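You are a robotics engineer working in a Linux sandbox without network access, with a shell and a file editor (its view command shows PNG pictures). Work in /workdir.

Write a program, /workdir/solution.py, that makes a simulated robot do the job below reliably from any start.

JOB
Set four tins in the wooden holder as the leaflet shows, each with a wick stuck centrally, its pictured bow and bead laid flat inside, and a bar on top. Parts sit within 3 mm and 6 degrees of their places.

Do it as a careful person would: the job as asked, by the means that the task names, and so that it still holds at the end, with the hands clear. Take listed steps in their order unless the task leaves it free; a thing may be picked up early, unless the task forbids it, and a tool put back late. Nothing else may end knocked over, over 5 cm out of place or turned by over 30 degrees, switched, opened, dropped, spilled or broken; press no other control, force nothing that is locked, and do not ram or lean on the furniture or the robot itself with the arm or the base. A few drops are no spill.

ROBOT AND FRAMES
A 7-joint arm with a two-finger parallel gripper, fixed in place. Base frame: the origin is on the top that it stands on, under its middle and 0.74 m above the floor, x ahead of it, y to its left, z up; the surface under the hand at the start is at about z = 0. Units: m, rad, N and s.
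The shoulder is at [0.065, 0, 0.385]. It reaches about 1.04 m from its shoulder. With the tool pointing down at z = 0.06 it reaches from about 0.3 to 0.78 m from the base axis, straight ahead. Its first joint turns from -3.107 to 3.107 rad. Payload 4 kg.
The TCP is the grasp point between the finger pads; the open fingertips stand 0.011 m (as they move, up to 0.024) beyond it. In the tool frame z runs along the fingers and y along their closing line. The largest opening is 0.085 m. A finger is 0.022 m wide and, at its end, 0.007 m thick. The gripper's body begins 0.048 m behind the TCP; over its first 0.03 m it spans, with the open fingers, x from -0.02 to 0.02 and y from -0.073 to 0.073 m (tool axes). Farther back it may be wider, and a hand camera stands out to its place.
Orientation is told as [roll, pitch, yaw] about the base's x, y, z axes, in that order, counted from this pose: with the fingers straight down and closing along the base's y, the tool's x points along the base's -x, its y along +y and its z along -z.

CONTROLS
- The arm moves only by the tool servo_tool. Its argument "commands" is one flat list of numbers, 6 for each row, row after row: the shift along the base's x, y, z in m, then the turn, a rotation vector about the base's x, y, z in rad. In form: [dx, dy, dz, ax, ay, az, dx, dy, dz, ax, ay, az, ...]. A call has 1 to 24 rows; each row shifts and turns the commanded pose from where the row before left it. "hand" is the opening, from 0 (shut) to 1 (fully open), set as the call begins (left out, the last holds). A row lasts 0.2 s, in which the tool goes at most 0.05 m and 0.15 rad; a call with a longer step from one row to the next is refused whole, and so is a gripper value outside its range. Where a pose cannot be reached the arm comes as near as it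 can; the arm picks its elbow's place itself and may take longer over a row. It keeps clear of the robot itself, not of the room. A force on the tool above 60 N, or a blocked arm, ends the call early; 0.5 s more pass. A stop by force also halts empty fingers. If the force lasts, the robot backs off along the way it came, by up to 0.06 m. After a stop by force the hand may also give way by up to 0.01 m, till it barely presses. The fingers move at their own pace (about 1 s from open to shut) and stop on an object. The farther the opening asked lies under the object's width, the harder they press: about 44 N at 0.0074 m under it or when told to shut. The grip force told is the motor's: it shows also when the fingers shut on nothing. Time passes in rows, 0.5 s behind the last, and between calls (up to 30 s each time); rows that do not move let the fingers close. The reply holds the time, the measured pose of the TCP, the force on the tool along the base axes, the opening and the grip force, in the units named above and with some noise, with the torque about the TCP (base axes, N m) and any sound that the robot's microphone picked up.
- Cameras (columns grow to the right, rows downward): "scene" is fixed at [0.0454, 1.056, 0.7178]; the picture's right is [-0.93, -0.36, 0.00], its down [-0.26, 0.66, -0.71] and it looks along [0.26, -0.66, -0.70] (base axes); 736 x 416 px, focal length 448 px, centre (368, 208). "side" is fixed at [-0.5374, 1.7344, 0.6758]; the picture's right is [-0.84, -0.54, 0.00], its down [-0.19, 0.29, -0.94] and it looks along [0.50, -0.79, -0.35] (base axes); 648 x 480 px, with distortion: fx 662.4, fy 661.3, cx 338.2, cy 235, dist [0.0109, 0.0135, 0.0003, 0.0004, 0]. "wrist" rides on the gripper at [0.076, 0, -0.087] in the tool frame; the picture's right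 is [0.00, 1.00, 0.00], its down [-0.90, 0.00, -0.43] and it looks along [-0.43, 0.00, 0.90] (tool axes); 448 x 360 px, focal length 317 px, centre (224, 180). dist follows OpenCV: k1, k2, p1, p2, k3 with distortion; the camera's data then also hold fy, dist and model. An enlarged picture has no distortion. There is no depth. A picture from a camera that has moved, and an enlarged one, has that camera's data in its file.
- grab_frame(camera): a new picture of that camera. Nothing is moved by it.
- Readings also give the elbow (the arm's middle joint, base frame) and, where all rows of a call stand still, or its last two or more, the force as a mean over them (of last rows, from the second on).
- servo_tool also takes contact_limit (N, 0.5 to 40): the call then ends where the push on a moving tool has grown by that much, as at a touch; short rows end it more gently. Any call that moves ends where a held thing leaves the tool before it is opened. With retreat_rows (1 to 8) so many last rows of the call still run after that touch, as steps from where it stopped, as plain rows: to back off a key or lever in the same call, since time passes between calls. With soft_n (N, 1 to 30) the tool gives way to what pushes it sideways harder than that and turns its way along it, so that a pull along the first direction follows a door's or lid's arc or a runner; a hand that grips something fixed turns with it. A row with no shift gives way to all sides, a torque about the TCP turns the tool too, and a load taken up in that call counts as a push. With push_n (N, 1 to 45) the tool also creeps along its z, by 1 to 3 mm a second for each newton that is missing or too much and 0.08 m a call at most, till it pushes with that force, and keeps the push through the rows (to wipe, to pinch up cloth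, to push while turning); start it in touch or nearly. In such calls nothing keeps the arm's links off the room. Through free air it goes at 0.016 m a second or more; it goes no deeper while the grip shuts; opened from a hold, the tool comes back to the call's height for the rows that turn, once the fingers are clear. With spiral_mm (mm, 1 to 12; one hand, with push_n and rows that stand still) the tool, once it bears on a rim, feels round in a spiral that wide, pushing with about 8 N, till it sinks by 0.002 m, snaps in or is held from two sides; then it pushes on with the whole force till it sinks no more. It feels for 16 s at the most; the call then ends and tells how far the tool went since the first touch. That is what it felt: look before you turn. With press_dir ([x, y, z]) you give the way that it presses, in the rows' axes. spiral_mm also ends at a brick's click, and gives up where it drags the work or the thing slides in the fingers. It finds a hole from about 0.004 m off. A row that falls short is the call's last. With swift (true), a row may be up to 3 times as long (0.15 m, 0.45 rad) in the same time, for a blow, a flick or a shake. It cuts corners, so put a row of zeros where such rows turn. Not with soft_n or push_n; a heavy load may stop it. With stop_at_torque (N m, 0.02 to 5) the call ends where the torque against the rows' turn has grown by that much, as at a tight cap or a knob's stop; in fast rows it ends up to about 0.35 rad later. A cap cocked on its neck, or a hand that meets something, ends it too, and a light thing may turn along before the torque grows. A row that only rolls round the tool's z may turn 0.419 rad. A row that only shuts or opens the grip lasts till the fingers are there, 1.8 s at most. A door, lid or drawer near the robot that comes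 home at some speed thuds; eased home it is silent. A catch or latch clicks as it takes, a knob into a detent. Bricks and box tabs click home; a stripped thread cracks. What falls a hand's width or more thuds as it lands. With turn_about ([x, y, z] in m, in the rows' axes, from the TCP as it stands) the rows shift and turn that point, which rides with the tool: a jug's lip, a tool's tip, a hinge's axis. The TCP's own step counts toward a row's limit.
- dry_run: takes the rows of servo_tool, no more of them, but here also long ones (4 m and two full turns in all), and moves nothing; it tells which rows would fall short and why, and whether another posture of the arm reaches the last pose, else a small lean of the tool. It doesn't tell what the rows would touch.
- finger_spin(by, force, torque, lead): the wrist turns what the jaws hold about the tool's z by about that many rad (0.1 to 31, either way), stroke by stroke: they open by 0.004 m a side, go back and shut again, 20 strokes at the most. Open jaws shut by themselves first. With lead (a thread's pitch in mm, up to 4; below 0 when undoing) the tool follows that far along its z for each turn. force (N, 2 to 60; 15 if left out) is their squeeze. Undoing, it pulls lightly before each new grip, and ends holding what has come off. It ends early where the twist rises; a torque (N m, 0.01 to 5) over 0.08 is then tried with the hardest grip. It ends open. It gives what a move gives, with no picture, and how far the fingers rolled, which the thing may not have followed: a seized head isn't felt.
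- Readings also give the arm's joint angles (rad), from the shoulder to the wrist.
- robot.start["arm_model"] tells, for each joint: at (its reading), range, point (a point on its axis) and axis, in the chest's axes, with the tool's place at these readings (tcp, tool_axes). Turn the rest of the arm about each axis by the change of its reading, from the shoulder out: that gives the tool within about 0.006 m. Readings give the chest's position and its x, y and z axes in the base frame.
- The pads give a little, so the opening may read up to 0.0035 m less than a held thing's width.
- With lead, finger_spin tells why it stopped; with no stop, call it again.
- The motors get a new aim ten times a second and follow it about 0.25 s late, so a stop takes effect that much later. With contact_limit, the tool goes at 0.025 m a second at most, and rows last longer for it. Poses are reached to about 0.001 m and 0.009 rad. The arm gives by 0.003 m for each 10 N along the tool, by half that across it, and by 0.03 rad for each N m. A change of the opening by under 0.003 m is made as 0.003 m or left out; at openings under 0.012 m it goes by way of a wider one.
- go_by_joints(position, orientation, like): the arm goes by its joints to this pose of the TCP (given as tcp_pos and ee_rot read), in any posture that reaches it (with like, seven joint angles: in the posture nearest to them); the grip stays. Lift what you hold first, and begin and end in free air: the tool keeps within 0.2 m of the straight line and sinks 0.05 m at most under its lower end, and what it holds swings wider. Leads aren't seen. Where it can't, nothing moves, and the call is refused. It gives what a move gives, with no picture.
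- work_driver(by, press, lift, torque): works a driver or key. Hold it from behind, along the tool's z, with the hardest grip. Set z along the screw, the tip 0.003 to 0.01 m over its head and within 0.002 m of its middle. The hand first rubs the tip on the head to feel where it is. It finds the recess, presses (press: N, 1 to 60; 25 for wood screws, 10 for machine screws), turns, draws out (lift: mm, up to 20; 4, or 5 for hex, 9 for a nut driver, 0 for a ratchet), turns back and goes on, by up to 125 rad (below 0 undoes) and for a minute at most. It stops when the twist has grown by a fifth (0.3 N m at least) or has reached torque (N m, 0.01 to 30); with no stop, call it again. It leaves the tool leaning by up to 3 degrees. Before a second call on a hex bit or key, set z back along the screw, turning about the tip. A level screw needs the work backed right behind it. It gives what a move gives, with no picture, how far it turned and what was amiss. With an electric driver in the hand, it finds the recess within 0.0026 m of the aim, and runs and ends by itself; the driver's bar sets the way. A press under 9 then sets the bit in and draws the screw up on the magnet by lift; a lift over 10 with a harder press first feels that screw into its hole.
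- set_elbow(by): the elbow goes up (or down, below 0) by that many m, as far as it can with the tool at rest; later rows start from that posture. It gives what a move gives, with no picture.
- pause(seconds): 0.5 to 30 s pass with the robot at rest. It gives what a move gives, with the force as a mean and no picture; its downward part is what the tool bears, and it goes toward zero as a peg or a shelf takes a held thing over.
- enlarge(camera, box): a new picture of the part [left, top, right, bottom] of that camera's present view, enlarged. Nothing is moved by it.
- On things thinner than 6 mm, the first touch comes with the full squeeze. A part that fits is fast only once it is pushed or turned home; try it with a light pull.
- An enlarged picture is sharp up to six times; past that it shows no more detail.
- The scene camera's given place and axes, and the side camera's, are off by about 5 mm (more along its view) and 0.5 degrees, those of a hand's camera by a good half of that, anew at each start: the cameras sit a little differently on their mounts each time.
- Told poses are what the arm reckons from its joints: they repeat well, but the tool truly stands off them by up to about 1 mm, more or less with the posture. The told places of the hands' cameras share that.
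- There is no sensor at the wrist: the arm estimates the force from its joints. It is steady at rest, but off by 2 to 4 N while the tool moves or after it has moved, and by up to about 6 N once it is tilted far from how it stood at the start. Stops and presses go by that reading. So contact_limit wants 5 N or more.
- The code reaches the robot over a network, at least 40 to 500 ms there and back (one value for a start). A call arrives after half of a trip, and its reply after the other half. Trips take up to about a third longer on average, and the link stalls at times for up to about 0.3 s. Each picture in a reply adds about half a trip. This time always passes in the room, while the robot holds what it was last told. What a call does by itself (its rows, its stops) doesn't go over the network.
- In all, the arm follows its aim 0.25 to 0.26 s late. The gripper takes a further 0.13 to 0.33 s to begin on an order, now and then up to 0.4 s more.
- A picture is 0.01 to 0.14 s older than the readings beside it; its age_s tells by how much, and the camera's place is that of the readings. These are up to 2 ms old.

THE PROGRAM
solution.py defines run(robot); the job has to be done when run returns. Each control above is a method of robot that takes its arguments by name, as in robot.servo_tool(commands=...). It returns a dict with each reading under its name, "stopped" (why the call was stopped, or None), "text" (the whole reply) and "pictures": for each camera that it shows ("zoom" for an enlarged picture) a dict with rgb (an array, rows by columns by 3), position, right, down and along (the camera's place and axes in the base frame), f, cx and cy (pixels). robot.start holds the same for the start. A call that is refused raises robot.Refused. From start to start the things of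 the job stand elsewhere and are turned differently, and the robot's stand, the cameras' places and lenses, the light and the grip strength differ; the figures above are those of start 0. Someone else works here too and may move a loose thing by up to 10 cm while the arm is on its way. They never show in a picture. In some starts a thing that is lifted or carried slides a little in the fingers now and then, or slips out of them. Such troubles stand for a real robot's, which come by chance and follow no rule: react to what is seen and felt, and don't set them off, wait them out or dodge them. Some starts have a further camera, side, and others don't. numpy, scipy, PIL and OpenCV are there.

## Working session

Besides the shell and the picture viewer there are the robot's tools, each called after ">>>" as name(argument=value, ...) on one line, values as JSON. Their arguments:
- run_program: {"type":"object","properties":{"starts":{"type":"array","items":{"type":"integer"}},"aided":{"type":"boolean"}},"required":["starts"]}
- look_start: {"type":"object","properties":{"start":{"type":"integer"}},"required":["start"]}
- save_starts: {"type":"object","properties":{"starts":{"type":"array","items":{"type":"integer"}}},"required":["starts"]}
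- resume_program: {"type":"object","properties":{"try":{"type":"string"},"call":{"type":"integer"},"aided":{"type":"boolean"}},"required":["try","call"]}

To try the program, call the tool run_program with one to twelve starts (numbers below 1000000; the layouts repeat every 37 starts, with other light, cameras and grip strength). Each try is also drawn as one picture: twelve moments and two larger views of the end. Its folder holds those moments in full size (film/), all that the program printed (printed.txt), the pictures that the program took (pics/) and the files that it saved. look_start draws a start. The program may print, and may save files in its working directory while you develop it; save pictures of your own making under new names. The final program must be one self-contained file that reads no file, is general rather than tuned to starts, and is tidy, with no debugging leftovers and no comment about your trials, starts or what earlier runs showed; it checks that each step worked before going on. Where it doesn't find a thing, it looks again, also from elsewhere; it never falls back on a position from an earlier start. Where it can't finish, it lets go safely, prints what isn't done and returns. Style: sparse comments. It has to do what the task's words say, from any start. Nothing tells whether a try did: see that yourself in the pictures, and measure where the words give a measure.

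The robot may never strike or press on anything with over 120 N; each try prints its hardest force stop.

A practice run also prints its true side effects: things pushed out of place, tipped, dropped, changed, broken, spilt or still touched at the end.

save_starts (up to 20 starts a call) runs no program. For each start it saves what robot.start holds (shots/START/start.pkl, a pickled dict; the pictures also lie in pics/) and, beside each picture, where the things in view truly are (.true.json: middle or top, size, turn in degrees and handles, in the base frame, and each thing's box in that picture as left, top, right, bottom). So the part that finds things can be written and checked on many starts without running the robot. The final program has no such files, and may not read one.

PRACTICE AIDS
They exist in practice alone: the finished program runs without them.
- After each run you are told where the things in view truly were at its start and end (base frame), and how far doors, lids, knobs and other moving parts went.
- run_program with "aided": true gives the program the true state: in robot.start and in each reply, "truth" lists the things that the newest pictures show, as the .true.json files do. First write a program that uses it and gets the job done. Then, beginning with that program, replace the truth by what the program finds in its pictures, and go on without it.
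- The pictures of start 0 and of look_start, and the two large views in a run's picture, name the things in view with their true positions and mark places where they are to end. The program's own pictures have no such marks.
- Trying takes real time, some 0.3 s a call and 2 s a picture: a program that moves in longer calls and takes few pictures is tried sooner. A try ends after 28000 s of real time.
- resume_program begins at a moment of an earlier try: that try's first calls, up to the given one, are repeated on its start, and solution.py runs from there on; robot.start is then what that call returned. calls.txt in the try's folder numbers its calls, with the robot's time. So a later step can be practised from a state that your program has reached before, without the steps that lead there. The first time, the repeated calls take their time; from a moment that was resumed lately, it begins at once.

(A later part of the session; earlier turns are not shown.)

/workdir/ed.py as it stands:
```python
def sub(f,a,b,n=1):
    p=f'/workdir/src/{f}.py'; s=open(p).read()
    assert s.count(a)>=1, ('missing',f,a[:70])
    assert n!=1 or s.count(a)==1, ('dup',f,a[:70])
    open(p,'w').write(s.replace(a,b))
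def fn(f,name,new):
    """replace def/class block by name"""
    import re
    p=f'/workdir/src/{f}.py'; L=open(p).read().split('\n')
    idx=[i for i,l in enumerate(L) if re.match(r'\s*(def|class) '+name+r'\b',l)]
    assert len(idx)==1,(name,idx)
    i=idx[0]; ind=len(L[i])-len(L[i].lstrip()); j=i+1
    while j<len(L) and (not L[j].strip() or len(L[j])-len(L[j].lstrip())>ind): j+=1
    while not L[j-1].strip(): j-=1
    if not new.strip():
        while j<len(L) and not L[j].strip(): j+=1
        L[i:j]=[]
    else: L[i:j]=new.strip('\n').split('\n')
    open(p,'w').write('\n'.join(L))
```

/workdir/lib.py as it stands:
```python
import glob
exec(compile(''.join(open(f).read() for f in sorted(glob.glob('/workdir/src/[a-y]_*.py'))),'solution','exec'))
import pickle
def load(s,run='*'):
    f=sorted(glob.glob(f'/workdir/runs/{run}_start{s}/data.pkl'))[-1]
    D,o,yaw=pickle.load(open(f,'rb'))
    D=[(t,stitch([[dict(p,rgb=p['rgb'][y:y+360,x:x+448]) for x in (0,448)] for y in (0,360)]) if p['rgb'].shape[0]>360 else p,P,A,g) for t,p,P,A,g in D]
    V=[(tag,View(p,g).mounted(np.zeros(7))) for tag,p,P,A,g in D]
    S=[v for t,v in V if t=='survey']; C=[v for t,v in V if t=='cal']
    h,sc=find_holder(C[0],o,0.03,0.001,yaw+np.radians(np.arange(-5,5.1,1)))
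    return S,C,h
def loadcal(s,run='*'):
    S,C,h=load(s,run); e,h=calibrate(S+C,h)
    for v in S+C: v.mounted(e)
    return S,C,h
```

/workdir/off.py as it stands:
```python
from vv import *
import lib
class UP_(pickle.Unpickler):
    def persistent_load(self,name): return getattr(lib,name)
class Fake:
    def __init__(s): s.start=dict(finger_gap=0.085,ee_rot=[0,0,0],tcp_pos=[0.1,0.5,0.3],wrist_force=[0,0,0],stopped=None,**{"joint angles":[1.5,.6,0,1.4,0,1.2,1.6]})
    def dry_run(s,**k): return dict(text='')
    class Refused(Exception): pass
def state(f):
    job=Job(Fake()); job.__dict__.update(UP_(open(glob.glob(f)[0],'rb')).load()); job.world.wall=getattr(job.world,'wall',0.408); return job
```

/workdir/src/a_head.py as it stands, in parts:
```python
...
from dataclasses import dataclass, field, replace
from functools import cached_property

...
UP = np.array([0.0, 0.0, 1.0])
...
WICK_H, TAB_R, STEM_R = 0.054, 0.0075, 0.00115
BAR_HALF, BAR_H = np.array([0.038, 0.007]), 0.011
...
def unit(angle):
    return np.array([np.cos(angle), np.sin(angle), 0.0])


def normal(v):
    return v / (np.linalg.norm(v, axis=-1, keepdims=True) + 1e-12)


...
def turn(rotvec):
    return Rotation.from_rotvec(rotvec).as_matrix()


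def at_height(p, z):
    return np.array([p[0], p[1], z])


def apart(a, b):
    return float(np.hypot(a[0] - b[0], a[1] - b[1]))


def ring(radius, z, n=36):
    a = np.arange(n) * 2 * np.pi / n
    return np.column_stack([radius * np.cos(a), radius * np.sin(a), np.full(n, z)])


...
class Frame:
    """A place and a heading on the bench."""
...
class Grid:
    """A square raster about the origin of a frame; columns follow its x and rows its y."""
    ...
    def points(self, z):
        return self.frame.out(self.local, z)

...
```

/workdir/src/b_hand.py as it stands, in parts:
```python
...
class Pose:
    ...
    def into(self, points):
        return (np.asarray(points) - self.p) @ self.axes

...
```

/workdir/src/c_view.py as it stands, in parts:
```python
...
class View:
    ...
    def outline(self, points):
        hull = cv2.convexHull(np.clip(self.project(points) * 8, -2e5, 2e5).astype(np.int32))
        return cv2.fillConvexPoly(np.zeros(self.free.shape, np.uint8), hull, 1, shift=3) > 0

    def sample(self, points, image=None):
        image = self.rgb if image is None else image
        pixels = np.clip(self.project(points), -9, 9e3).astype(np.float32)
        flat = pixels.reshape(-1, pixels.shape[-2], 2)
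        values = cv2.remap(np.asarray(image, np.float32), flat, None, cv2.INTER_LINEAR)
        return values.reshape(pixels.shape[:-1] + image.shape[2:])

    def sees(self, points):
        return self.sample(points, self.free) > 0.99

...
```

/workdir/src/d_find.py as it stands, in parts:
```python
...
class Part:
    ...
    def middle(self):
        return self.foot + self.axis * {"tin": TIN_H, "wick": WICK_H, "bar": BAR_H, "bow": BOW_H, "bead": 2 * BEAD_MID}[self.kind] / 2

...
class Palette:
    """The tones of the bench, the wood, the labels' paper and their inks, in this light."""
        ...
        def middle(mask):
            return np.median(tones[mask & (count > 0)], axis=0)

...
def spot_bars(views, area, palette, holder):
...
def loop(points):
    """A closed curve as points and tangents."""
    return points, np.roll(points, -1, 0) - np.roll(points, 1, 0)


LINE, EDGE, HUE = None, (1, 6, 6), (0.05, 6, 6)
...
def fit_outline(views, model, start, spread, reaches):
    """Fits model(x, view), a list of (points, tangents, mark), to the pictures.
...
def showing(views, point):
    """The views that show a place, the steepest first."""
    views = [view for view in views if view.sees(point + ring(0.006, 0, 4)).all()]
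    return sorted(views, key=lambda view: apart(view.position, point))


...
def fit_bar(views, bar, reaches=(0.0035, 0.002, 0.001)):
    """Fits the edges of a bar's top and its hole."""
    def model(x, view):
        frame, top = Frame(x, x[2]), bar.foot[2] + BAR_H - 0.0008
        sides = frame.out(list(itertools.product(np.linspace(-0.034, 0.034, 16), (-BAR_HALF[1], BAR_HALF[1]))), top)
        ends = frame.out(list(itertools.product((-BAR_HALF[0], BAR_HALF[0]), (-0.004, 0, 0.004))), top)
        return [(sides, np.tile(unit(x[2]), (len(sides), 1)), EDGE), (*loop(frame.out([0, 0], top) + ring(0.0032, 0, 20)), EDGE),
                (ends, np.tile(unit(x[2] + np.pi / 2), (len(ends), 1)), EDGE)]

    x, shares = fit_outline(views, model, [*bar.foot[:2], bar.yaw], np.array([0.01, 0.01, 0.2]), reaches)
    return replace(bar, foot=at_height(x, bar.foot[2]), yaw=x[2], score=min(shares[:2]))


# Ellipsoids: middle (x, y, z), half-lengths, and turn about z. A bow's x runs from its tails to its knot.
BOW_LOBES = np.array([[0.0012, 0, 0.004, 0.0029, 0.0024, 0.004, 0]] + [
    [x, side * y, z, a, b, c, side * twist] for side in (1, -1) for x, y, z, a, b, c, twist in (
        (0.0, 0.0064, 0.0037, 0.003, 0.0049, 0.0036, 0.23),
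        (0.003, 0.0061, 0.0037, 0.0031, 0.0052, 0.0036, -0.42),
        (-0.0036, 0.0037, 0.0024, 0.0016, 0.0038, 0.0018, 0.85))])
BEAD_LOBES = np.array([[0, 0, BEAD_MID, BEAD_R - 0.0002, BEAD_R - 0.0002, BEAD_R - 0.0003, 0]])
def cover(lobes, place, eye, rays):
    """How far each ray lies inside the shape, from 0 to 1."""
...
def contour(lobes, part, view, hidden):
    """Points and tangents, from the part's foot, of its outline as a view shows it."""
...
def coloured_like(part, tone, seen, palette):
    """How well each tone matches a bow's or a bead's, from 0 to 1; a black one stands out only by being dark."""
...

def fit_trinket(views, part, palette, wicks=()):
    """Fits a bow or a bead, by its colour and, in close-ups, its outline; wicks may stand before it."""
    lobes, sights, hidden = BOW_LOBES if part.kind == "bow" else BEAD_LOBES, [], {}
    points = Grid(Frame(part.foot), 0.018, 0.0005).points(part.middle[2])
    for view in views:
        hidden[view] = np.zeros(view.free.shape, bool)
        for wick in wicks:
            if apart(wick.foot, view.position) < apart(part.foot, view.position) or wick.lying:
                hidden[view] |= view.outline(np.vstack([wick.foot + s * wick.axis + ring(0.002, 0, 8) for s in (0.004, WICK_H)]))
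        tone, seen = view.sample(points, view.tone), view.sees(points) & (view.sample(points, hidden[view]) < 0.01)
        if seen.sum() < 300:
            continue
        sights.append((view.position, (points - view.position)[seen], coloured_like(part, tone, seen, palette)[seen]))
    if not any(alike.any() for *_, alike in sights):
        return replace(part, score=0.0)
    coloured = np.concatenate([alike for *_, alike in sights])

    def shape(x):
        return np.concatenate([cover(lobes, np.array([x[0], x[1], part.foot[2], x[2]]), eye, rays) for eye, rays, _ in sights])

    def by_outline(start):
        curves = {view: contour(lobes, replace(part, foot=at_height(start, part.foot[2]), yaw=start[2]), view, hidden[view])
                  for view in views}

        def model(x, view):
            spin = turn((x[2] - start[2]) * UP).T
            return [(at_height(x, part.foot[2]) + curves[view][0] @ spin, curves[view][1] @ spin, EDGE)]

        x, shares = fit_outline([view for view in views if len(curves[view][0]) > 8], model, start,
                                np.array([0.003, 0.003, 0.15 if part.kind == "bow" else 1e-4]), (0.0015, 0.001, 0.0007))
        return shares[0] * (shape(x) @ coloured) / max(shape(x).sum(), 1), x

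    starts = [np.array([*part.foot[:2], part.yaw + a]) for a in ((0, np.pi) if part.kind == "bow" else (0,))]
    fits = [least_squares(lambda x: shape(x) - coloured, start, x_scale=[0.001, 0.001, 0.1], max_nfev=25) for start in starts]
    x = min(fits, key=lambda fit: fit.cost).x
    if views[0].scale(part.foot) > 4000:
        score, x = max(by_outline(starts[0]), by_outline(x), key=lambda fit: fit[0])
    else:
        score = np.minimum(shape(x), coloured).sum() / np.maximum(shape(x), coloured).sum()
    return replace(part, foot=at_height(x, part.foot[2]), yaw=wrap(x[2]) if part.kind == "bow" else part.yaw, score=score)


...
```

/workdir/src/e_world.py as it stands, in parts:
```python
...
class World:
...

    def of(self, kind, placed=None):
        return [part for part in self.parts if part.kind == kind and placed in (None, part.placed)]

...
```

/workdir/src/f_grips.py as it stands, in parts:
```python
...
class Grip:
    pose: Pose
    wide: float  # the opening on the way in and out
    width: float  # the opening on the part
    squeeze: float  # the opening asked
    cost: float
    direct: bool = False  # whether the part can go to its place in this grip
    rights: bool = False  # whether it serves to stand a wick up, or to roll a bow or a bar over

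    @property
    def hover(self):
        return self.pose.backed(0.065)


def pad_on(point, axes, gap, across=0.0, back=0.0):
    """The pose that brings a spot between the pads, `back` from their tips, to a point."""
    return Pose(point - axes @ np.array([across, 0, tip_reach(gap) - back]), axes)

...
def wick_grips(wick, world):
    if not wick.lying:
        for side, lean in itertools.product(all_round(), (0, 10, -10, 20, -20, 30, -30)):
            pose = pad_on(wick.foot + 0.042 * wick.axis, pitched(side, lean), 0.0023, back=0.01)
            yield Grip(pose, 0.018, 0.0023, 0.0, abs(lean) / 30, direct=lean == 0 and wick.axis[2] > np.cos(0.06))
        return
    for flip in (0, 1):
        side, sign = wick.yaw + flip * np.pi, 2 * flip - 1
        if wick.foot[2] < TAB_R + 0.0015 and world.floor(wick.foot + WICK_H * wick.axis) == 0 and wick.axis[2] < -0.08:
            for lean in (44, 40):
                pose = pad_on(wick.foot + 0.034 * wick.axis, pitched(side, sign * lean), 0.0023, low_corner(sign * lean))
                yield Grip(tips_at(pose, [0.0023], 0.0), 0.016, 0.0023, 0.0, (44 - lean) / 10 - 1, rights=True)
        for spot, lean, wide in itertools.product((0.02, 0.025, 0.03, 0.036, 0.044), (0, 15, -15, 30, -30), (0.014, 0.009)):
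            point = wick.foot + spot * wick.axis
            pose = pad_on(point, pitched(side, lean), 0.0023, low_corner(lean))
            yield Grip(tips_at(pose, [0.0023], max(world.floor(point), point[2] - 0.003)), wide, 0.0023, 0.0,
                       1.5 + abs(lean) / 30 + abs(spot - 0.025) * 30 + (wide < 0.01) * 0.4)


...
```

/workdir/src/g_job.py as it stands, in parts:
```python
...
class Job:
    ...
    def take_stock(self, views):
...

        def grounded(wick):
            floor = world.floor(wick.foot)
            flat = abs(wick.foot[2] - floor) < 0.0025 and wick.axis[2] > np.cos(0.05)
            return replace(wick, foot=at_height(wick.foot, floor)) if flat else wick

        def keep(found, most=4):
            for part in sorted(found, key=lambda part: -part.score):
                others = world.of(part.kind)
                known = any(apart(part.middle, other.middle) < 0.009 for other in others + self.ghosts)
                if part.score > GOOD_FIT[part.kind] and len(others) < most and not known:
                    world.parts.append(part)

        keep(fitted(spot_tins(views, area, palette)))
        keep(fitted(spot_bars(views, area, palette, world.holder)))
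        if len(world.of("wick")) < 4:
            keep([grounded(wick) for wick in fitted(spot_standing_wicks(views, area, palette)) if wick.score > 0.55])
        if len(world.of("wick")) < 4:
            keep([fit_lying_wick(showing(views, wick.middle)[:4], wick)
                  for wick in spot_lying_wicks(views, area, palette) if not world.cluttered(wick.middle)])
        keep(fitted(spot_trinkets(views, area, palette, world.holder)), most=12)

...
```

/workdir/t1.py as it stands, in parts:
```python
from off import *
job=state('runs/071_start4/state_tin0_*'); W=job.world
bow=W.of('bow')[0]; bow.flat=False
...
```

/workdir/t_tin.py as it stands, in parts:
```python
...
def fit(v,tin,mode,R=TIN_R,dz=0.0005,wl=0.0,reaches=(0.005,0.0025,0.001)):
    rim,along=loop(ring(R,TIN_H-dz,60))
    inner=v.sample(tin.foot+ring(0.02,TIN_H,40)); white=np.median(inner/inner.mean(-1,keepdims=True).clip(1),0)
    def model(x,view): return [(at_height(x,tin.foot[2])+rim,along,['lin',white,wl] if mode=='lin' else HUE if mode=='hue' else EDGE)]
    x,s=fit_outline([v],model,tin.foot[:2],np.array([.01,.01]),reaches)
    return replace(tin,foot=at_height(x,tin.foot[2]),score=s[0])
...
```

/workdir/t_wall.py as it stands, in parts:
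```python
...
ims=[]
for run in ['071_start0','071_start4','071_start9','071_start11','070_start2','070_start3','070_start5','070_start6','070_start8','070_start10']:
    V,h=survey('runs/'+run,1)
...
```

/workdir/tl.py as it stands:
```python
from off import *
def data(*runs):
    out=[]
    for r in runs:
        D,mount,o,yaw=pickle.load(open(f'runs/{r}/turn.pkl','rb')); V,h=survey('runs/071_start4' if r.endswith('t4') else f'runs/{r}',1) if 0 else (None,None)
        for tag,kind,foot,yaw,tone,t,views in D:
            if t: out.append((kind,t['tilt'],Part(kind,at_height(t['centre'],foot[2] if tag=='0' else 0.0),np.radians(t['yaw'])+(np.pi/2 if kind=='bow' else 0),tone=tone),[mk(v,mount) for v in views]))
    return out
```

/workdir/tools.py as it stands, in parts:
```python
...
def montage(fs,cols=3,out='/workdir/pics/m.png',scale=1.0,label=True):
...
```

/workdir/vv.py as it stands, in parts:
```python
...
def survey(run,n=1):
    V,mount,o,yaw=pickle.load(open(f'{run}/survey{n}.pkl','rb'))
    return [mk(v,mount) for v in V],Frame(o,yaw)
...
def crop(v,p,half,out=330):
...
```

View /workdir/pics/m.png

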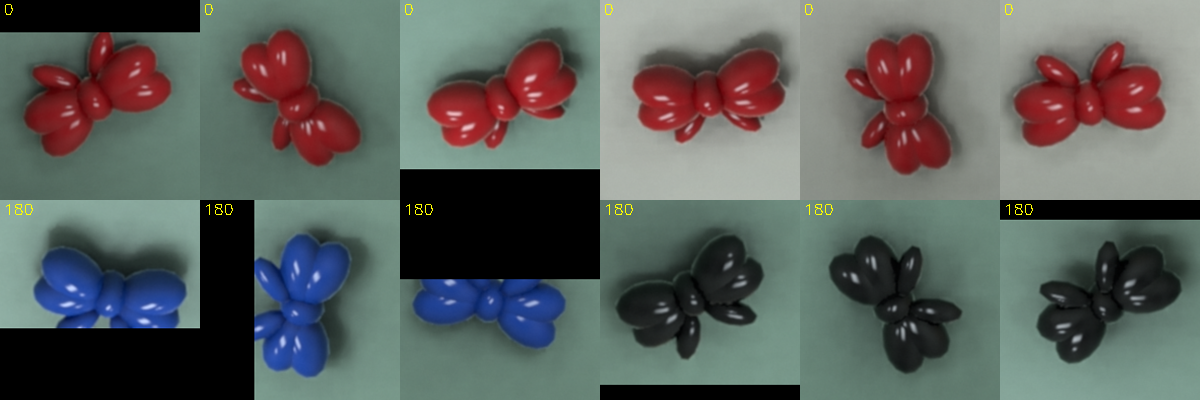

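```bash
cd /workdir && python - <<'P'
from tl import *
import lib
D=data('073_start4','074_start4'); job=state('runs/071_start4/state_tin0_*'); pal=job.world.palette
def tails_rise(views,bow):
    def model(x,view):
        lobes=BOW_LOBES.copy(); 
        out=[]
        pts,tan,tail=C[view]
        spin=turn(x[2]*UP).T
        return [(at_height(x,bow.foot[2])+pts@spin+np.outer(tail*x[3]+x[4],UP),tan@spin,EDGE)]
    res=[]
    for rise in (0,0.003):
        lobes=BOW_LOBES.copy(); lobes[[3,6],2]+=rise
        C={}
        for view in views:
            pts,tan=contour(lobes,bow,view,np.zeros(view.free.shape))
            tail=(Frame(np.zeros(3),bow.yaw).into(pts)[:,0]<-0.0034)
            C[view]=pts,tan,tail
        x,sh=fit_outline(views,model,[*bow.foot[:2],0,0,0],np.array([.002,.002,.1,.002,.0005]),(0.0012,0.0008,0.0006))
        res.append((round((rise+x[3])*1000,2),round(x[4]*1000,2),round(sh[0],2)))
    return res
for kind,tilt,p,views in D:
    if kind!='bow': continue
    s=fit_trinket(views,p,pal)
    out=[]
    for rise in (0,0.003):
        L=lib.BOW_LOBES.copy(); L[[3,6],2]+=rise
        pts=Grid(Frame(s.foot),0.018,0.0004).points(s.middle[2]); S=[]
        for v in views:
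            tone,seen=v.sample(pts,v.tone),v.sees(pts)
            if seen.sum()>300: S.append((v.position,(pts-v.position)[seen],coloured_like(s,tone,seen,pal)[seen]))
        col=np.concatenate([a for *_,a in S])
        f=least_squares(lambda x:np.concatenate([cover(L,np.array([x[0],x[1],s.foot[2],x[2]]),e,r) for e,r,_ in S])-col,[*s.foot[:2],s.yaw],x_scale=[.001,.001,.1],max_nfev=15)
        out.append(f.cost)
    print(tilt,round(s.score,2),[int(v.sees(s.middle+ring(0.012,0,8)).all()) for v in views],tails_rise(views,s),np.round(out),round(out[1]/out[0],2))
ims=[]
for d in [d for d in D if d[0]=='bar'][:4]:
    for v in d[3]: ims.append(crop(v,d[2].middle,0.045,200)[0]); cv2.putText(ims[-1],str(d[1]),(3,14),0,.5,(0,255,255))
montage(ims,6)
P
```

```text
0 0.87 [1, 1, 1] [(np.float64(-0.32), np.float64(-0.13), np.float64(1.0)), (np.float64(3.11), np.float64(-0.09), np.float64(0.85))] [149. 290.] 1.95
0 0.82 [0, 1, 0] [(np.float64(-0.59), np.float64(-0.43), np.float64(1.0)), (np.float64(3.4), np.float64(-0.39), np.float64(0.83))] [211. 346.] 1.64
0 0.78 [0, 1, 0] [(np.float64(-0.34), np.float64(-0.23), np.float64(0.96)), (np.float64(2.62), np.float64(-0.22), np.float64(0.85))] [160. 285.] 1.78
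0 0.89 [1, 1, 1] [(np.float64(-0.34), np.float64(-0.13), np.float64(1.0)), (np.float64(3.31), np.float64(-0.06), np.float64(0.85))] [151. 267.] 1.76
0 0.84 [1, 1, 1] [(np.float64(-0.24), np.float64(-0.31), np.float64(0.99)), (np.float64(2.95), np.float64(-0.29), np.float64(0.84))] [140. 267.] 1.91
0 0.89 [1, 0, 1] [(np.float64(-0.31), np.float64(-0.45), np.float64(1.0)), (np.float64(1.62), np.float64(-0.35), np.float64(0.97))] [140. 306.] 2.18
0 0.86 [1, 1, 1] [(np.float64(-0.64), np.float64(-0.46), np.float64(1.0)), (np.float64(2.95), np.float64(-0.43), np.float64(0.86))] [149. 288.] 1.93
0 0.9 [1, 1, 1] [(np.float64(-0.59), np.float64(-0.46), np.float64(1.0)), (np.float64(3.05), np.float64(-0.42), np.float64(0.84))] [236. 373.] 1.58
0 0.88 [1, 0, 1] [(np.float64(-0.7), np.float64(-0.37), np.float64(1.0)), (np.float64(2.99), np.float64(-0.26), np.float64(0.8))] [247. 400.] 1.62
0 0.84 [1, 1, 1] [(np.float64(-0.5), np.float64(-0.42), np.float64(1.0)), (np.float64(2.98), np.float64(-0.42), np.float64(0.88))] [134. 281.] 2.1
180 0.82 [0, 0, 0] [(np.float64(1.49), np.float64(-0.17), np.float64(0.99)), (np.float64(3.02), np.float64(-0.24), np.float64(1.0))] [242. 182.] 0.75
0 0.83 [1, 1, 1] [(np.float64(-0.56), np.float64(-0.15), np.float64(1.0)), (np.float64(3.07), np.float64(-0.18), np.float64(0.88))] [179. 327.] 1.82
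180 0.75 [0, 0, 0] [(np.float64(-0.7), np.float64(-0.03), np.float64(0.93)), (np.float64(3.03), np.float64(-0.14), np.float64(1.0))] [239. 171.] 0.72
0 0.88 [1, 1, 1] [(np.float64(-0.34), np.float64(-0.14), np.float64(1.0)), (np.float64(2.89), np.float64(-0.18), np.float64(0.86))] [119. 245.] 2.06
180 0.81 [0, 0, 0] [(np.float64(-0.14), np.float64(-0.33), np.float64(0.96)), (np.float64(2.69), np.float64(-0.3), np.float64(1.0))] [289. 250.] 0.86
0 0.87 [1, 1, 1] [(np.float64(-0.46), np.float64(-0.34), np.float64(1.0)), (np.float64(3.14), np.float64(-0.32), np.float64(0.81))] [167. 302.] 1.81
0 0.93 [1, 1, 1] [(np.float64(-0.25), np.float64(-0.24), np.float64(1.0)), (np.float64(3.09), np.float64(-0.18), np.float64(0.83))] [183. 333.] 1.82
180 0.89 [1, 1, 1] [(np.float64(1.86), np.float64(-0.26), np.float64(1.0)), (np.float64(2.7), np.float64(-0.34), np.float64(1.0))] [271. 228.] 0.84
```

View /workdir/pics/m.png

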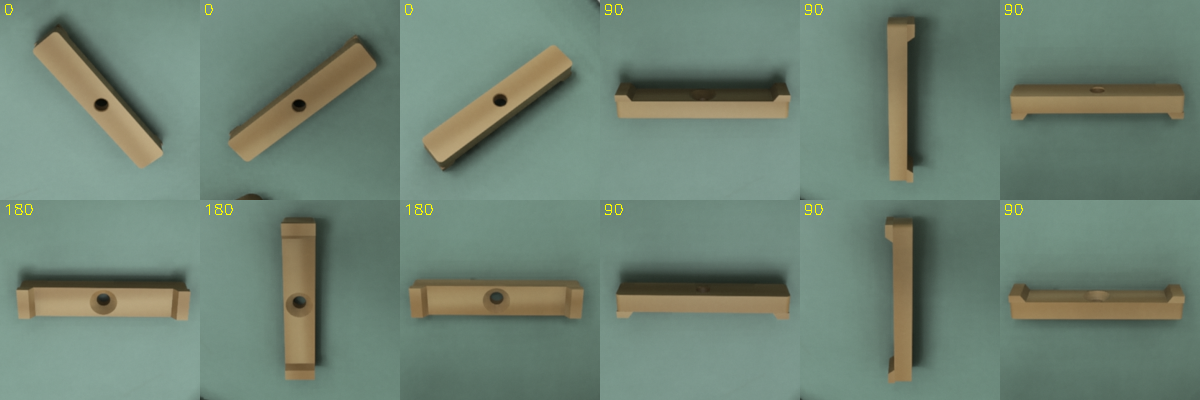

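```bash
cd /workdir && python - <<'P'
from ed import *
sub('d_find','''# Ellipsoids: middle''','''def bar_edges():
    """Points on a bar's edges, from its middle, each with its tangent, its two faces and whether it marks the face."""
    (a, b), c, x, y, z = BAR_HALF, BAR_H / 2, *np.eye(3)
    rows = []
    for s, t in itertools.product((1, -1), repeat=2):
        for spot in np.linspace(0.003, 0.035, 8):
            under = c if spot > 0.031 else c - 0.003
            rows += [((s * spot, t * b, c - 0.0005), x, t * y, z, 0), ((s * spot, t * b, -under), x, t * y, -z, spot > 0.031)]
        rows += [((s * a, side, t * c), y, s * x, t * z, 0) for side in (-0.003, 0.003)]
        rows += [((s * a, t * b, height), z, s * x, t * y, 0) for height in (-0.003, 0.002)]
        rows += [((s * 0.0315, t * side, -c), y, -z, -z, 1) for side in (0.0015, 0.004)]
    for radius, height, face in ((0.0032, c, z), (0.0055, 0.003 - c, -z)):
        rows += [(point, tangent, face, face, 1) for point, tangent in zip(*loop(ring(radius, height, 16)))]
    return [np.array(column) for column in zip(*rows)]


def fit_loose_bar(views, bar, reaches=(0.004, 0.0025, 0.0015, 0.001)):
    """Fits a bar that may lie on any side, and may lean on something."""
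    points, tangents, *faces, marks = bar_edges()
    start, fits = [*bar.middle, bar.yaw, np.arcsin(bar.axis @ unit(bar.yaw))], []
    for quarter in range(4):
        def spin(x):
            return Rotation.from_euler("xyz", [quarter * np.pi / 2, x[4], x[3]]).as_matrix().T

        def model(x, view):
            sight = normal(view.position - bar.middle) @ spin(start).T
            shown = np.maximum(faces[0] @ sight, faces[1] @ sight) > 0.5
            return [(x[:3] + points[k] @ spin(x), tangents[k] @ spin(x), EDGE) for k in (shown & (marks == 0), shown & (marks == 1))]

        x, shares = fit_outline(views, model, start, np.array([0.01, 0.01, 0.004, 0.2, 0.1]), reaches)
        fits.append((shares[0] * (1 + shares[1]) / 2, quarter, x, spin(x)[0]))
    score, quarter, x, along = max(fits, key=lambda fit: fit[0])
    axis = normal(UP - along[2] * along)
    return replace(bar, foot=x[:3] - axis * BAR_H / 2, yaw=x[3], axis=axis, score=score, flat=quarter == 0), [(round(f[0],2)) for f in fits]


# Ellipsoids: middle''')
P
cat > t2.py <<'P'
from tl import *
import time
D=data('073_start4')
rng=np.random.default_rng(0)
for kind,tilt,p,views in D:
    if kind!='bar': continue
    for i in range(2):
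        q=replace(p,foot=p.foot+np.r_[rng.normal(0,.002,2),0],yaw=p.yaw+rng.normal(0,.04)); t=time.time()
        s,f=fit_loose_bar(views,q); print(tilt,np.array(f),(s.foot-p.foot)*1000,s.axis,round(time.time()-t,1))
for run,n in (('071_start4',1),('073_start4',2),('070_start8',1),('070_start10',1)):
    V,h=survey('runs/'+run,n); pal=Palette(V,h)
    for b in spot_bars(V,(h,0.45),pal,h):
        s,f=fit_loose_bar(showing(V,b.middle)[:4],b); print(run,round(b.score,2),h.into(b.foot)*1000,np.array(f),(s.foot-b.foot)*1000,s.axis)
P
python t2.py
```

```text
0 [0.82 0.19 0.45 0.25] [-0.81 -0.92 -2.13] [0. 0. 1.] 0.1
0 [0.82 0.22 0.45 0.25] [-0.8  -0.92 -2.14] [0.01 0.   1.  ] 0.1
90 [0.4  0.46 0.42 0.77] [-1.14 -0.3   0.22] [0. 0. 1.] 0.1
90 [0.4  0.47 0.46 0.77] [-1.16 -0.32  0.19] [0. 0. 1.] 0.1
180 [0.6  0.25 0.8  0.27] [-2.44 -1.   -1.07] [0. 0. 1.] 0.1
180 [0.67 0.27 0.84 0.26] [-1.64 -0.56 -1.1 ] [0. 0. 1.] 0.1
90 [0.39 0.86 0.35 0.27] [-0.87 -0.94 -0.15] [-0.01 -0.    1.  ] 0.1
90 [0.46 0.84 0.47 0.45] [-0.87 -0.95 -0.19] [-0.01 -0.    1.  ] 0.1
0 [1.   0.31 0.52 0.24] [-1.54 -1.28 -0.41] [0. 0. 1.] 0.1
0 [1.   0.31 0.49 0.32] [-1.53 -1.27 -0.42] [0. 0. 1.] 0.1
90 [0.42 0.45 0.44 0.84] [-1.2  -1.03 -0.76] [0. 0. 1.] 0.1
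90 [0.39 0.46 0.45 0.84] [-1.18 -1.02 -0.76] [0. 0. 1.] 0.1
0 [0.96 0.17 0.46 0.3 ] [-0.76 -0.74 -2.35] [-0.  0.  1.] 0.1
0 [0.46 0.3  0.5  0.18] [ 5.2  -1.07 -0.34] [-0.01  0.    1.  ] 0.1
90 [0.22 0.37 0.43 0.6 ] [1.85 0.42 0.39] [ 0.02 -0.03  1.  ] 0.1
90 [0.37 0.48 0.39 0.51] [1.85 1.08 0.34] [ 0. -0.  1.] 0.1
071_start4 0.94 [235.5 303. ] [0.57 0.3  0.38 0.3 ] [ 0.9   0.11 -0.78] [0. 0. 1.]
071_start4 0.94 [ 52.5 235.5] [0.47 0.27 0.31 0.28] [ 0.02  0.42 -1.04] [ 0.02 -0.    1.  ]
071_start4 0.91 [133.5 121.5] [0.54 0.25 0.33 0.17] [ 0.08  1.25 -1.73] [0.01 0.   1.  ]
071_start4 0.89 [ 19.5 141. ] [0.66 0.29 0.44 0.19] [ 1.03 -0.81 -1.66] [-0.  0.  1.]
071_start4 0.63 [ 403.5 -189. ] [0.34 0.15 0.37 0.14] [-1.34 -2.82  0.2 ] [-0.01  0.    1.  ]
071_start4 0.56 [423. -27.] [0.29 0.36 0.27 0.19] [-1.71  3.44 -0.25] [ 0. -0.  1.]
071_start4 0.53 [448.5 -33. ] [0.2  0.08 0.21 0.09] [-1.57 -0.03 -0.11] [ 0. -0.  1.]
071_start4 0.53 [-276.  417.] [0.23 0.32 0.24 0.4 ] [-0.91  0.87  0.23] [-0.  0.  1.]
071_start4 0.52 [411. -78.] [0.11 0.07 0.13 0.07] [ 0.55 -0.18 -1.21] [ 0.01 -0.    1.  ]
071_start4 0.51 [366.  388.5] [0.27 0.26 0.3  0.48] [-2.31 -3.68 -0.21] [-0.01  0.    1.  ]
073_start4 0.95 [235.5 303. ] [0.41 0.32 0.3  0.3 ] [ 0.48 -0.59 -0.08] [-0. -0.  1.]
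073_start4 0.92 [ 19.5 141. ] [0.61 0.27 0.46 0.28] [ 0.9  -0.1  -1.01] [ 0.01 -0.    1.  ]
073_start4 0.83 [ 118.5 -159. ] [0.24 0.34 0.31 0.34] [-0.47  0.54  0.62] [-0.01 -0.01  1.  ]
073_start4 0.76 [-198.   -19.5] [0.37 0.44 0.25 0.31] [-1.03 -1.17  1.59] [-0.  0.  1.]
073_start4 0.55 [444.  208.5] [0.03 0.05 0.07 0.02] [-2.97 -3.47 -0.31] [-0.03  0.01  1.  ]
070_start8 0.96 [127.5 -55.5] [0.99 0.32 0.53 0.33] [ 0.36  1.31 -0.61] [0. 0. 1.]
070_start8 0.95 [157.5 336. ] [1.   0.3  0.56 0.32] [ 1.1   1.25 -0.87] [-0. -0.  1.]
070_start8 0.9 [ 61.5 246. ] [1.   0.34 0.58 0.34] [ 0.93  0.84 -1.01] [0. 0. 1.]
070_start8 0.89 [ 72.  160.5] [0.81 0.32 0.43 0.33] [ 0.08  0.2  -0.36] [-0. -0.  1.]
070_start8 0.6 [ 384. -207.] [0.38 0.24 0.48 0.22] [-1.83 -1.57 -0.15] [-0.  0.  1.]
070_start8 0.52 [390. -45.] [0.29 0.38 0.42 0.24] [-0.26  1.41  0.23] [-0.02  0.01  1.  ]
070_start10 0.96 [147. 273.] [0.94 0.32 0.48 0.31] [ 0.34  0.38 -0.94] [ 0. -0.  1.]
070_start10 0.95 [-81.  169.5] [1.   0.31 0.53 0.3 ] [-0.53 -0.29 -1.07] [-0.   -0.01  1.  ]
070_start10 0.95 [165.   31.5] [0.93 0.3  0.53 0.31] [ 0.75  0.84 -1.29] [-0.   -0.01  1.  ]
070_start10 0.9 [135.  124.5] [0.9  0.3  0.48 0.25] [-0.45  1.34 -0.82] [-0.  0.  1.]
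070_start10 0.54 [411.  -79.5] [0.22 0.27 0.26 0.18] [-1.06  3.21  0.08] [-0.  0.  1.]
070_start10 0.53 [ 429. -141.] [0.29 0.39 0.34 0.25] [0.29 1.65 0.36] [-0.02  0.01  1.  ]
070_start10 0.53 [400.5 -18. ] [0.35 0.17 0.39 0.26] [-0.17 -1.53  0.23] [-0.01  0.    1.  ]
```

```bash
cd /workdir && python - <<'P'
from ed import *
fn('d_find','fit_loose_bar','''
def fit_loose_bar(views, bar):
    """Fits a bar that may lie on any side, and may lean on something."""
    points, tangents, *faces, marks = bar_edges()
    fits = []
    for quarter, aside in itertools.product(range(4), (0, 0.0035, -0.0035)):
        def spin(x):
            return Rotation.from_euler("xyz", [quarter * np.pi / 2, x[4], x[3]]).as_matrix().T

        def model(x, view):
            sight = normal(view.position - bar.middle) @ spin(start).T
            shown = np.maximum(faces[0] @ sight, faces[1] @ sight) > 0.5
            return [(x[:3] + points[k] @ spin(x), tangents[k] @ spin(x), EDGE) for k in (shown & (marks == 0), shown & (marks == 1))]

        start = [*(bar.middle + aside * unit(bar.yaw + np.pi / 2)), bar.yaw, np.arcsin(bar.axis @ unit(bar.yaw))]
        x, shares = fit_outline(views, model, start, np.array([0.01, 0.01, 0.003, 0.2, 0.1]), (0.004, 0.0025, 0.0015, 0.001))
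        fits.append((shares[0] * (1 + shares[1]) / 2, quarter, x, spin(x)[0]))
    score, quarter, x, along = max(fits, key=lambda fit: fit[0])
    axis = normal(UP - along[2] * along)
    return replace(bar, foot=x[:3] - axis * BAR_H / 2, yaw=x[3], axis=axis, score=score, flat=quarter == 0)
''')
sub('d_find','''    return replace(bar, foot=at_height(x, bar.foot[2]), yaw=x[2], score=min(shares[:2]))''','''    return replace(bar, foot=at_height(x, bar.foot[2]), yaw=x[2], score=min(shares[:2]))''')
# bow side
sub('d_find','''def fit_trinket(views, part, palette, wicks=()):
    """Fits a bow or a bead, by its colour and, in close-ups, its outline; wicks may stand before it."""
    lobes, sights, hidden = BOW_LOBES if part.kind == "bow" else BEAD_LOBES, [], {}
    points = Grid(Frame(part.foot), 0.018, 0.0005).points(part.middle[2])
    for view in views:
        hidden[view] = np.zeros(view.free.shape, bool)
        for wick in wicks:
            if apart(wick.foot, view.position) < apart(part.foot, view.position) or wick.lying:
                hidden[view] |= view.outline(np.vstack([wick.foot + s * wick.axis + ring(0.002, 0, 8) for s in (0.004, WICK_H)]))
        tone, seen = view.sample(points, view.tone), view.sees(points) & (view.sample(points, hidden[view]) < 0.01)
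        if seen.sum() < 300:
            continue
        sights.append((view.position, (points - view.position)[seen], coloured_like(part, tone, seen, palette)[seen]))
    if not any(alike.any() for *_, alike in sights):
        return replace(part, score=0.0)
    coloured = np.concatenate([alike for *_, alike in sights])

    def shape(x):
        return np.concatenate([cover(lobes, np.array([x[0], x[1], part.foot[2], x[2]]), eye, rays) for eye, rays, _ in sights])

    def by_outline(start):
        curves = {view: contour(lobes, replace(part, foot=at_height(start, part.foot[2]), yaw=start[2]), view, hidden[view])
''','''class Silhouette:
    """Where pictures show the colour of a bow or a bead; wicks may stand before it."""

    def __init__(self, views, part, palette, wicks):
        self.z, self.sights, self.hidden, alike = part.foot[2], [], {}, [[]]
        points = Grid(Frame(part.foot), 0.018, 0.0005).points(part.middle[2])
        for view in views:
            self.hidden[view] = hidden = np.zeros(view.free.shape, bool)
            for wick in wicks:
                if apart(wick.foot, view.position) < apart(part.foot, view.position) or wick.lying:
                    hidden |= view.outline(np.vstack([wick.foot + s * wick.axis + ring(0.002, 0, 8) for s in (0.004, WICK_H)]))
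            seen = view.sees(points) & (view.sample(points, hidden) < 0.01)
            if seen.sum() >= 300:
                self.sights.append((view.position, (points - view.position)[seen]))
                alike.append(coloured_like(part, view.sample(points, view.tone), seen, palette)[seen])
        self.coloured = np.concatenate(alike)

    def shape(self, lobes, x):
        return np.concatenate([cover(lobes, np.array([x[0], x[1], self.z, x[2]]), *sight) for sight in self.sights])

    def fit(self, lobes, starts):
        return min((least_squares(lambda x: self.shape(lobes, x) - self.coloured, start, x_scale=[0.001, 0.001, 0.1], max_nfev=25)
                    for start in starts), key=lambda fit: fit.cost)


def lies_face_up(views, bow, palette, wicks):
    """On its back a bow holds its tails higher."""
    silhouette, raised = Silhouette(views, bow, palette, wicks), BOW_LOBES.copy()
    raised[[3, 6], 2] += 0.003
    up, down = (silhouette.fit(lobes, [[*bow.foot[:2], bow.yaw]]).cost for lobes in (BOW_LOBES, raised))
    return down > 1.05 * up


def fit_trinket(views, part, palette, wicks=()):
    """Fits a bow or a bead, by its colour and, in close-ups, its outline."""
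    lobes, silhouette = BOW_LOBES if part.kind == "bow" else BEAD_LOBES, Silhouette(views, part, palette, wicks)
    coloured, hidden, shape = silhouette.coloured, silhouette.hidden, partial(silhouette.shape, lobes)
    if not coloured.any():
        return replace(part, score=0.0)

    def by_outline(start):
        curves = {view: contour(lobes, replace(part, foot=at_height(start, part.foot[2]), yaw=start[2]), view, hidden[view])
''')
sub('d_find','''    fits = [least_squares(lambda x: shape(x) - coloured, start, x_scale=[0.001, 0.001, 0.1], max_nfev=25) for start in starts]
    x = min(fits, key=lambda fit: fit.cost).x
''','''    x = silhouette.fit(lobes, starts).x
''')
sub('a_head','from functools import cached_property','from functools import cached_property, partial')
sub('d_find','''    @property
    def lying(self):
        return self.axis[2] < 0.7
''','''    @property
    def lying(self):
        return self.axis[2] < 0.7

    @property
    def leaning(self):
        return self.axis[2] < np.cos(0.06)
''')
sub('f_grips','direct=lean == 0 and wick.axis[2] > np.cos(0.06))','direct=lean == 0 and not wick.leaning)')
sub('e_world','''    def of(self, kind''','''    def grounded(self, part):
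        """The part as it rests on its floor, if it was seen upright and near that."""
        floor = self.floor(part.foot)
        return part if part.leaning or abs(part.foot[2] - floor) > 0.003 else replace(part, foot=at_height(part.foot, floor))

    def of(self, kind''')
sub('g_job','''        def grounded(wick):
            floor = world.floor(wick.foot)
            flat = abs(wick.foot[2] - floor) < 0.0025 and wick.axis[2] > np.cos(0.05)
            return replace(wick, foot=at_height(wick.foot, floor)) if flat else wick

''','')
sub('g_job','keep([grounded(wick) for','keep([world.grounded(wick) for')
P
sed -n '/def take_stock/,/# ---- moving/p' src/g_job.py
```

```text
    def take_stock(self, views):
        """Lists anew all the parts that are not in their places."""
        world = self.world
        world.parts = [part for part in world.parts if part.placed]
        area, palette = world.area, world.palette

        def fitted(spots):
            spots = [replace(p, foot=at_height(p.foot, world.floor(p.foot))) for p in spots if not world.cluttered(p.foot)]
            return [self.refit(p, showing(views, p.foot + 0.01 * UP)[:4]) for p in spots[:150]]

        def keep(found, most=4):
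            for part in sorted(found, key=lambda part: -part.score):
                others = world.of(part.kind)
                known = any(apart(part.middle, other.middle) < 0.009 for other in others + self.ghosts)
                if part.score > GOOD_FIT[part.kind] and len(others) < most and not known:
                    world.parts.append(part)

        keep(fitted(spot_tins(views, area, palette)))
        keep(fitted(spot_bars(views, area, palette, world.holder)))
        if len(world.of("wick")) < 4:
            keep([world.grounded(wick) for wick in fitted(spot_standing_wicks(views, area, palette)) if wick.score > 0.55])
        if len(world.of("wick")) < 4:
            keep([fit_lying_wick(showing(views, wick.middle)[:4], wick)
                  for wick in spot_lying_wicks(views, area, palette) if not world.cluttered(wick.middle)])
        keep(fitted(spot_trinkets(views, area, palette, world.holder)), most=12)

    # ---- moving
```

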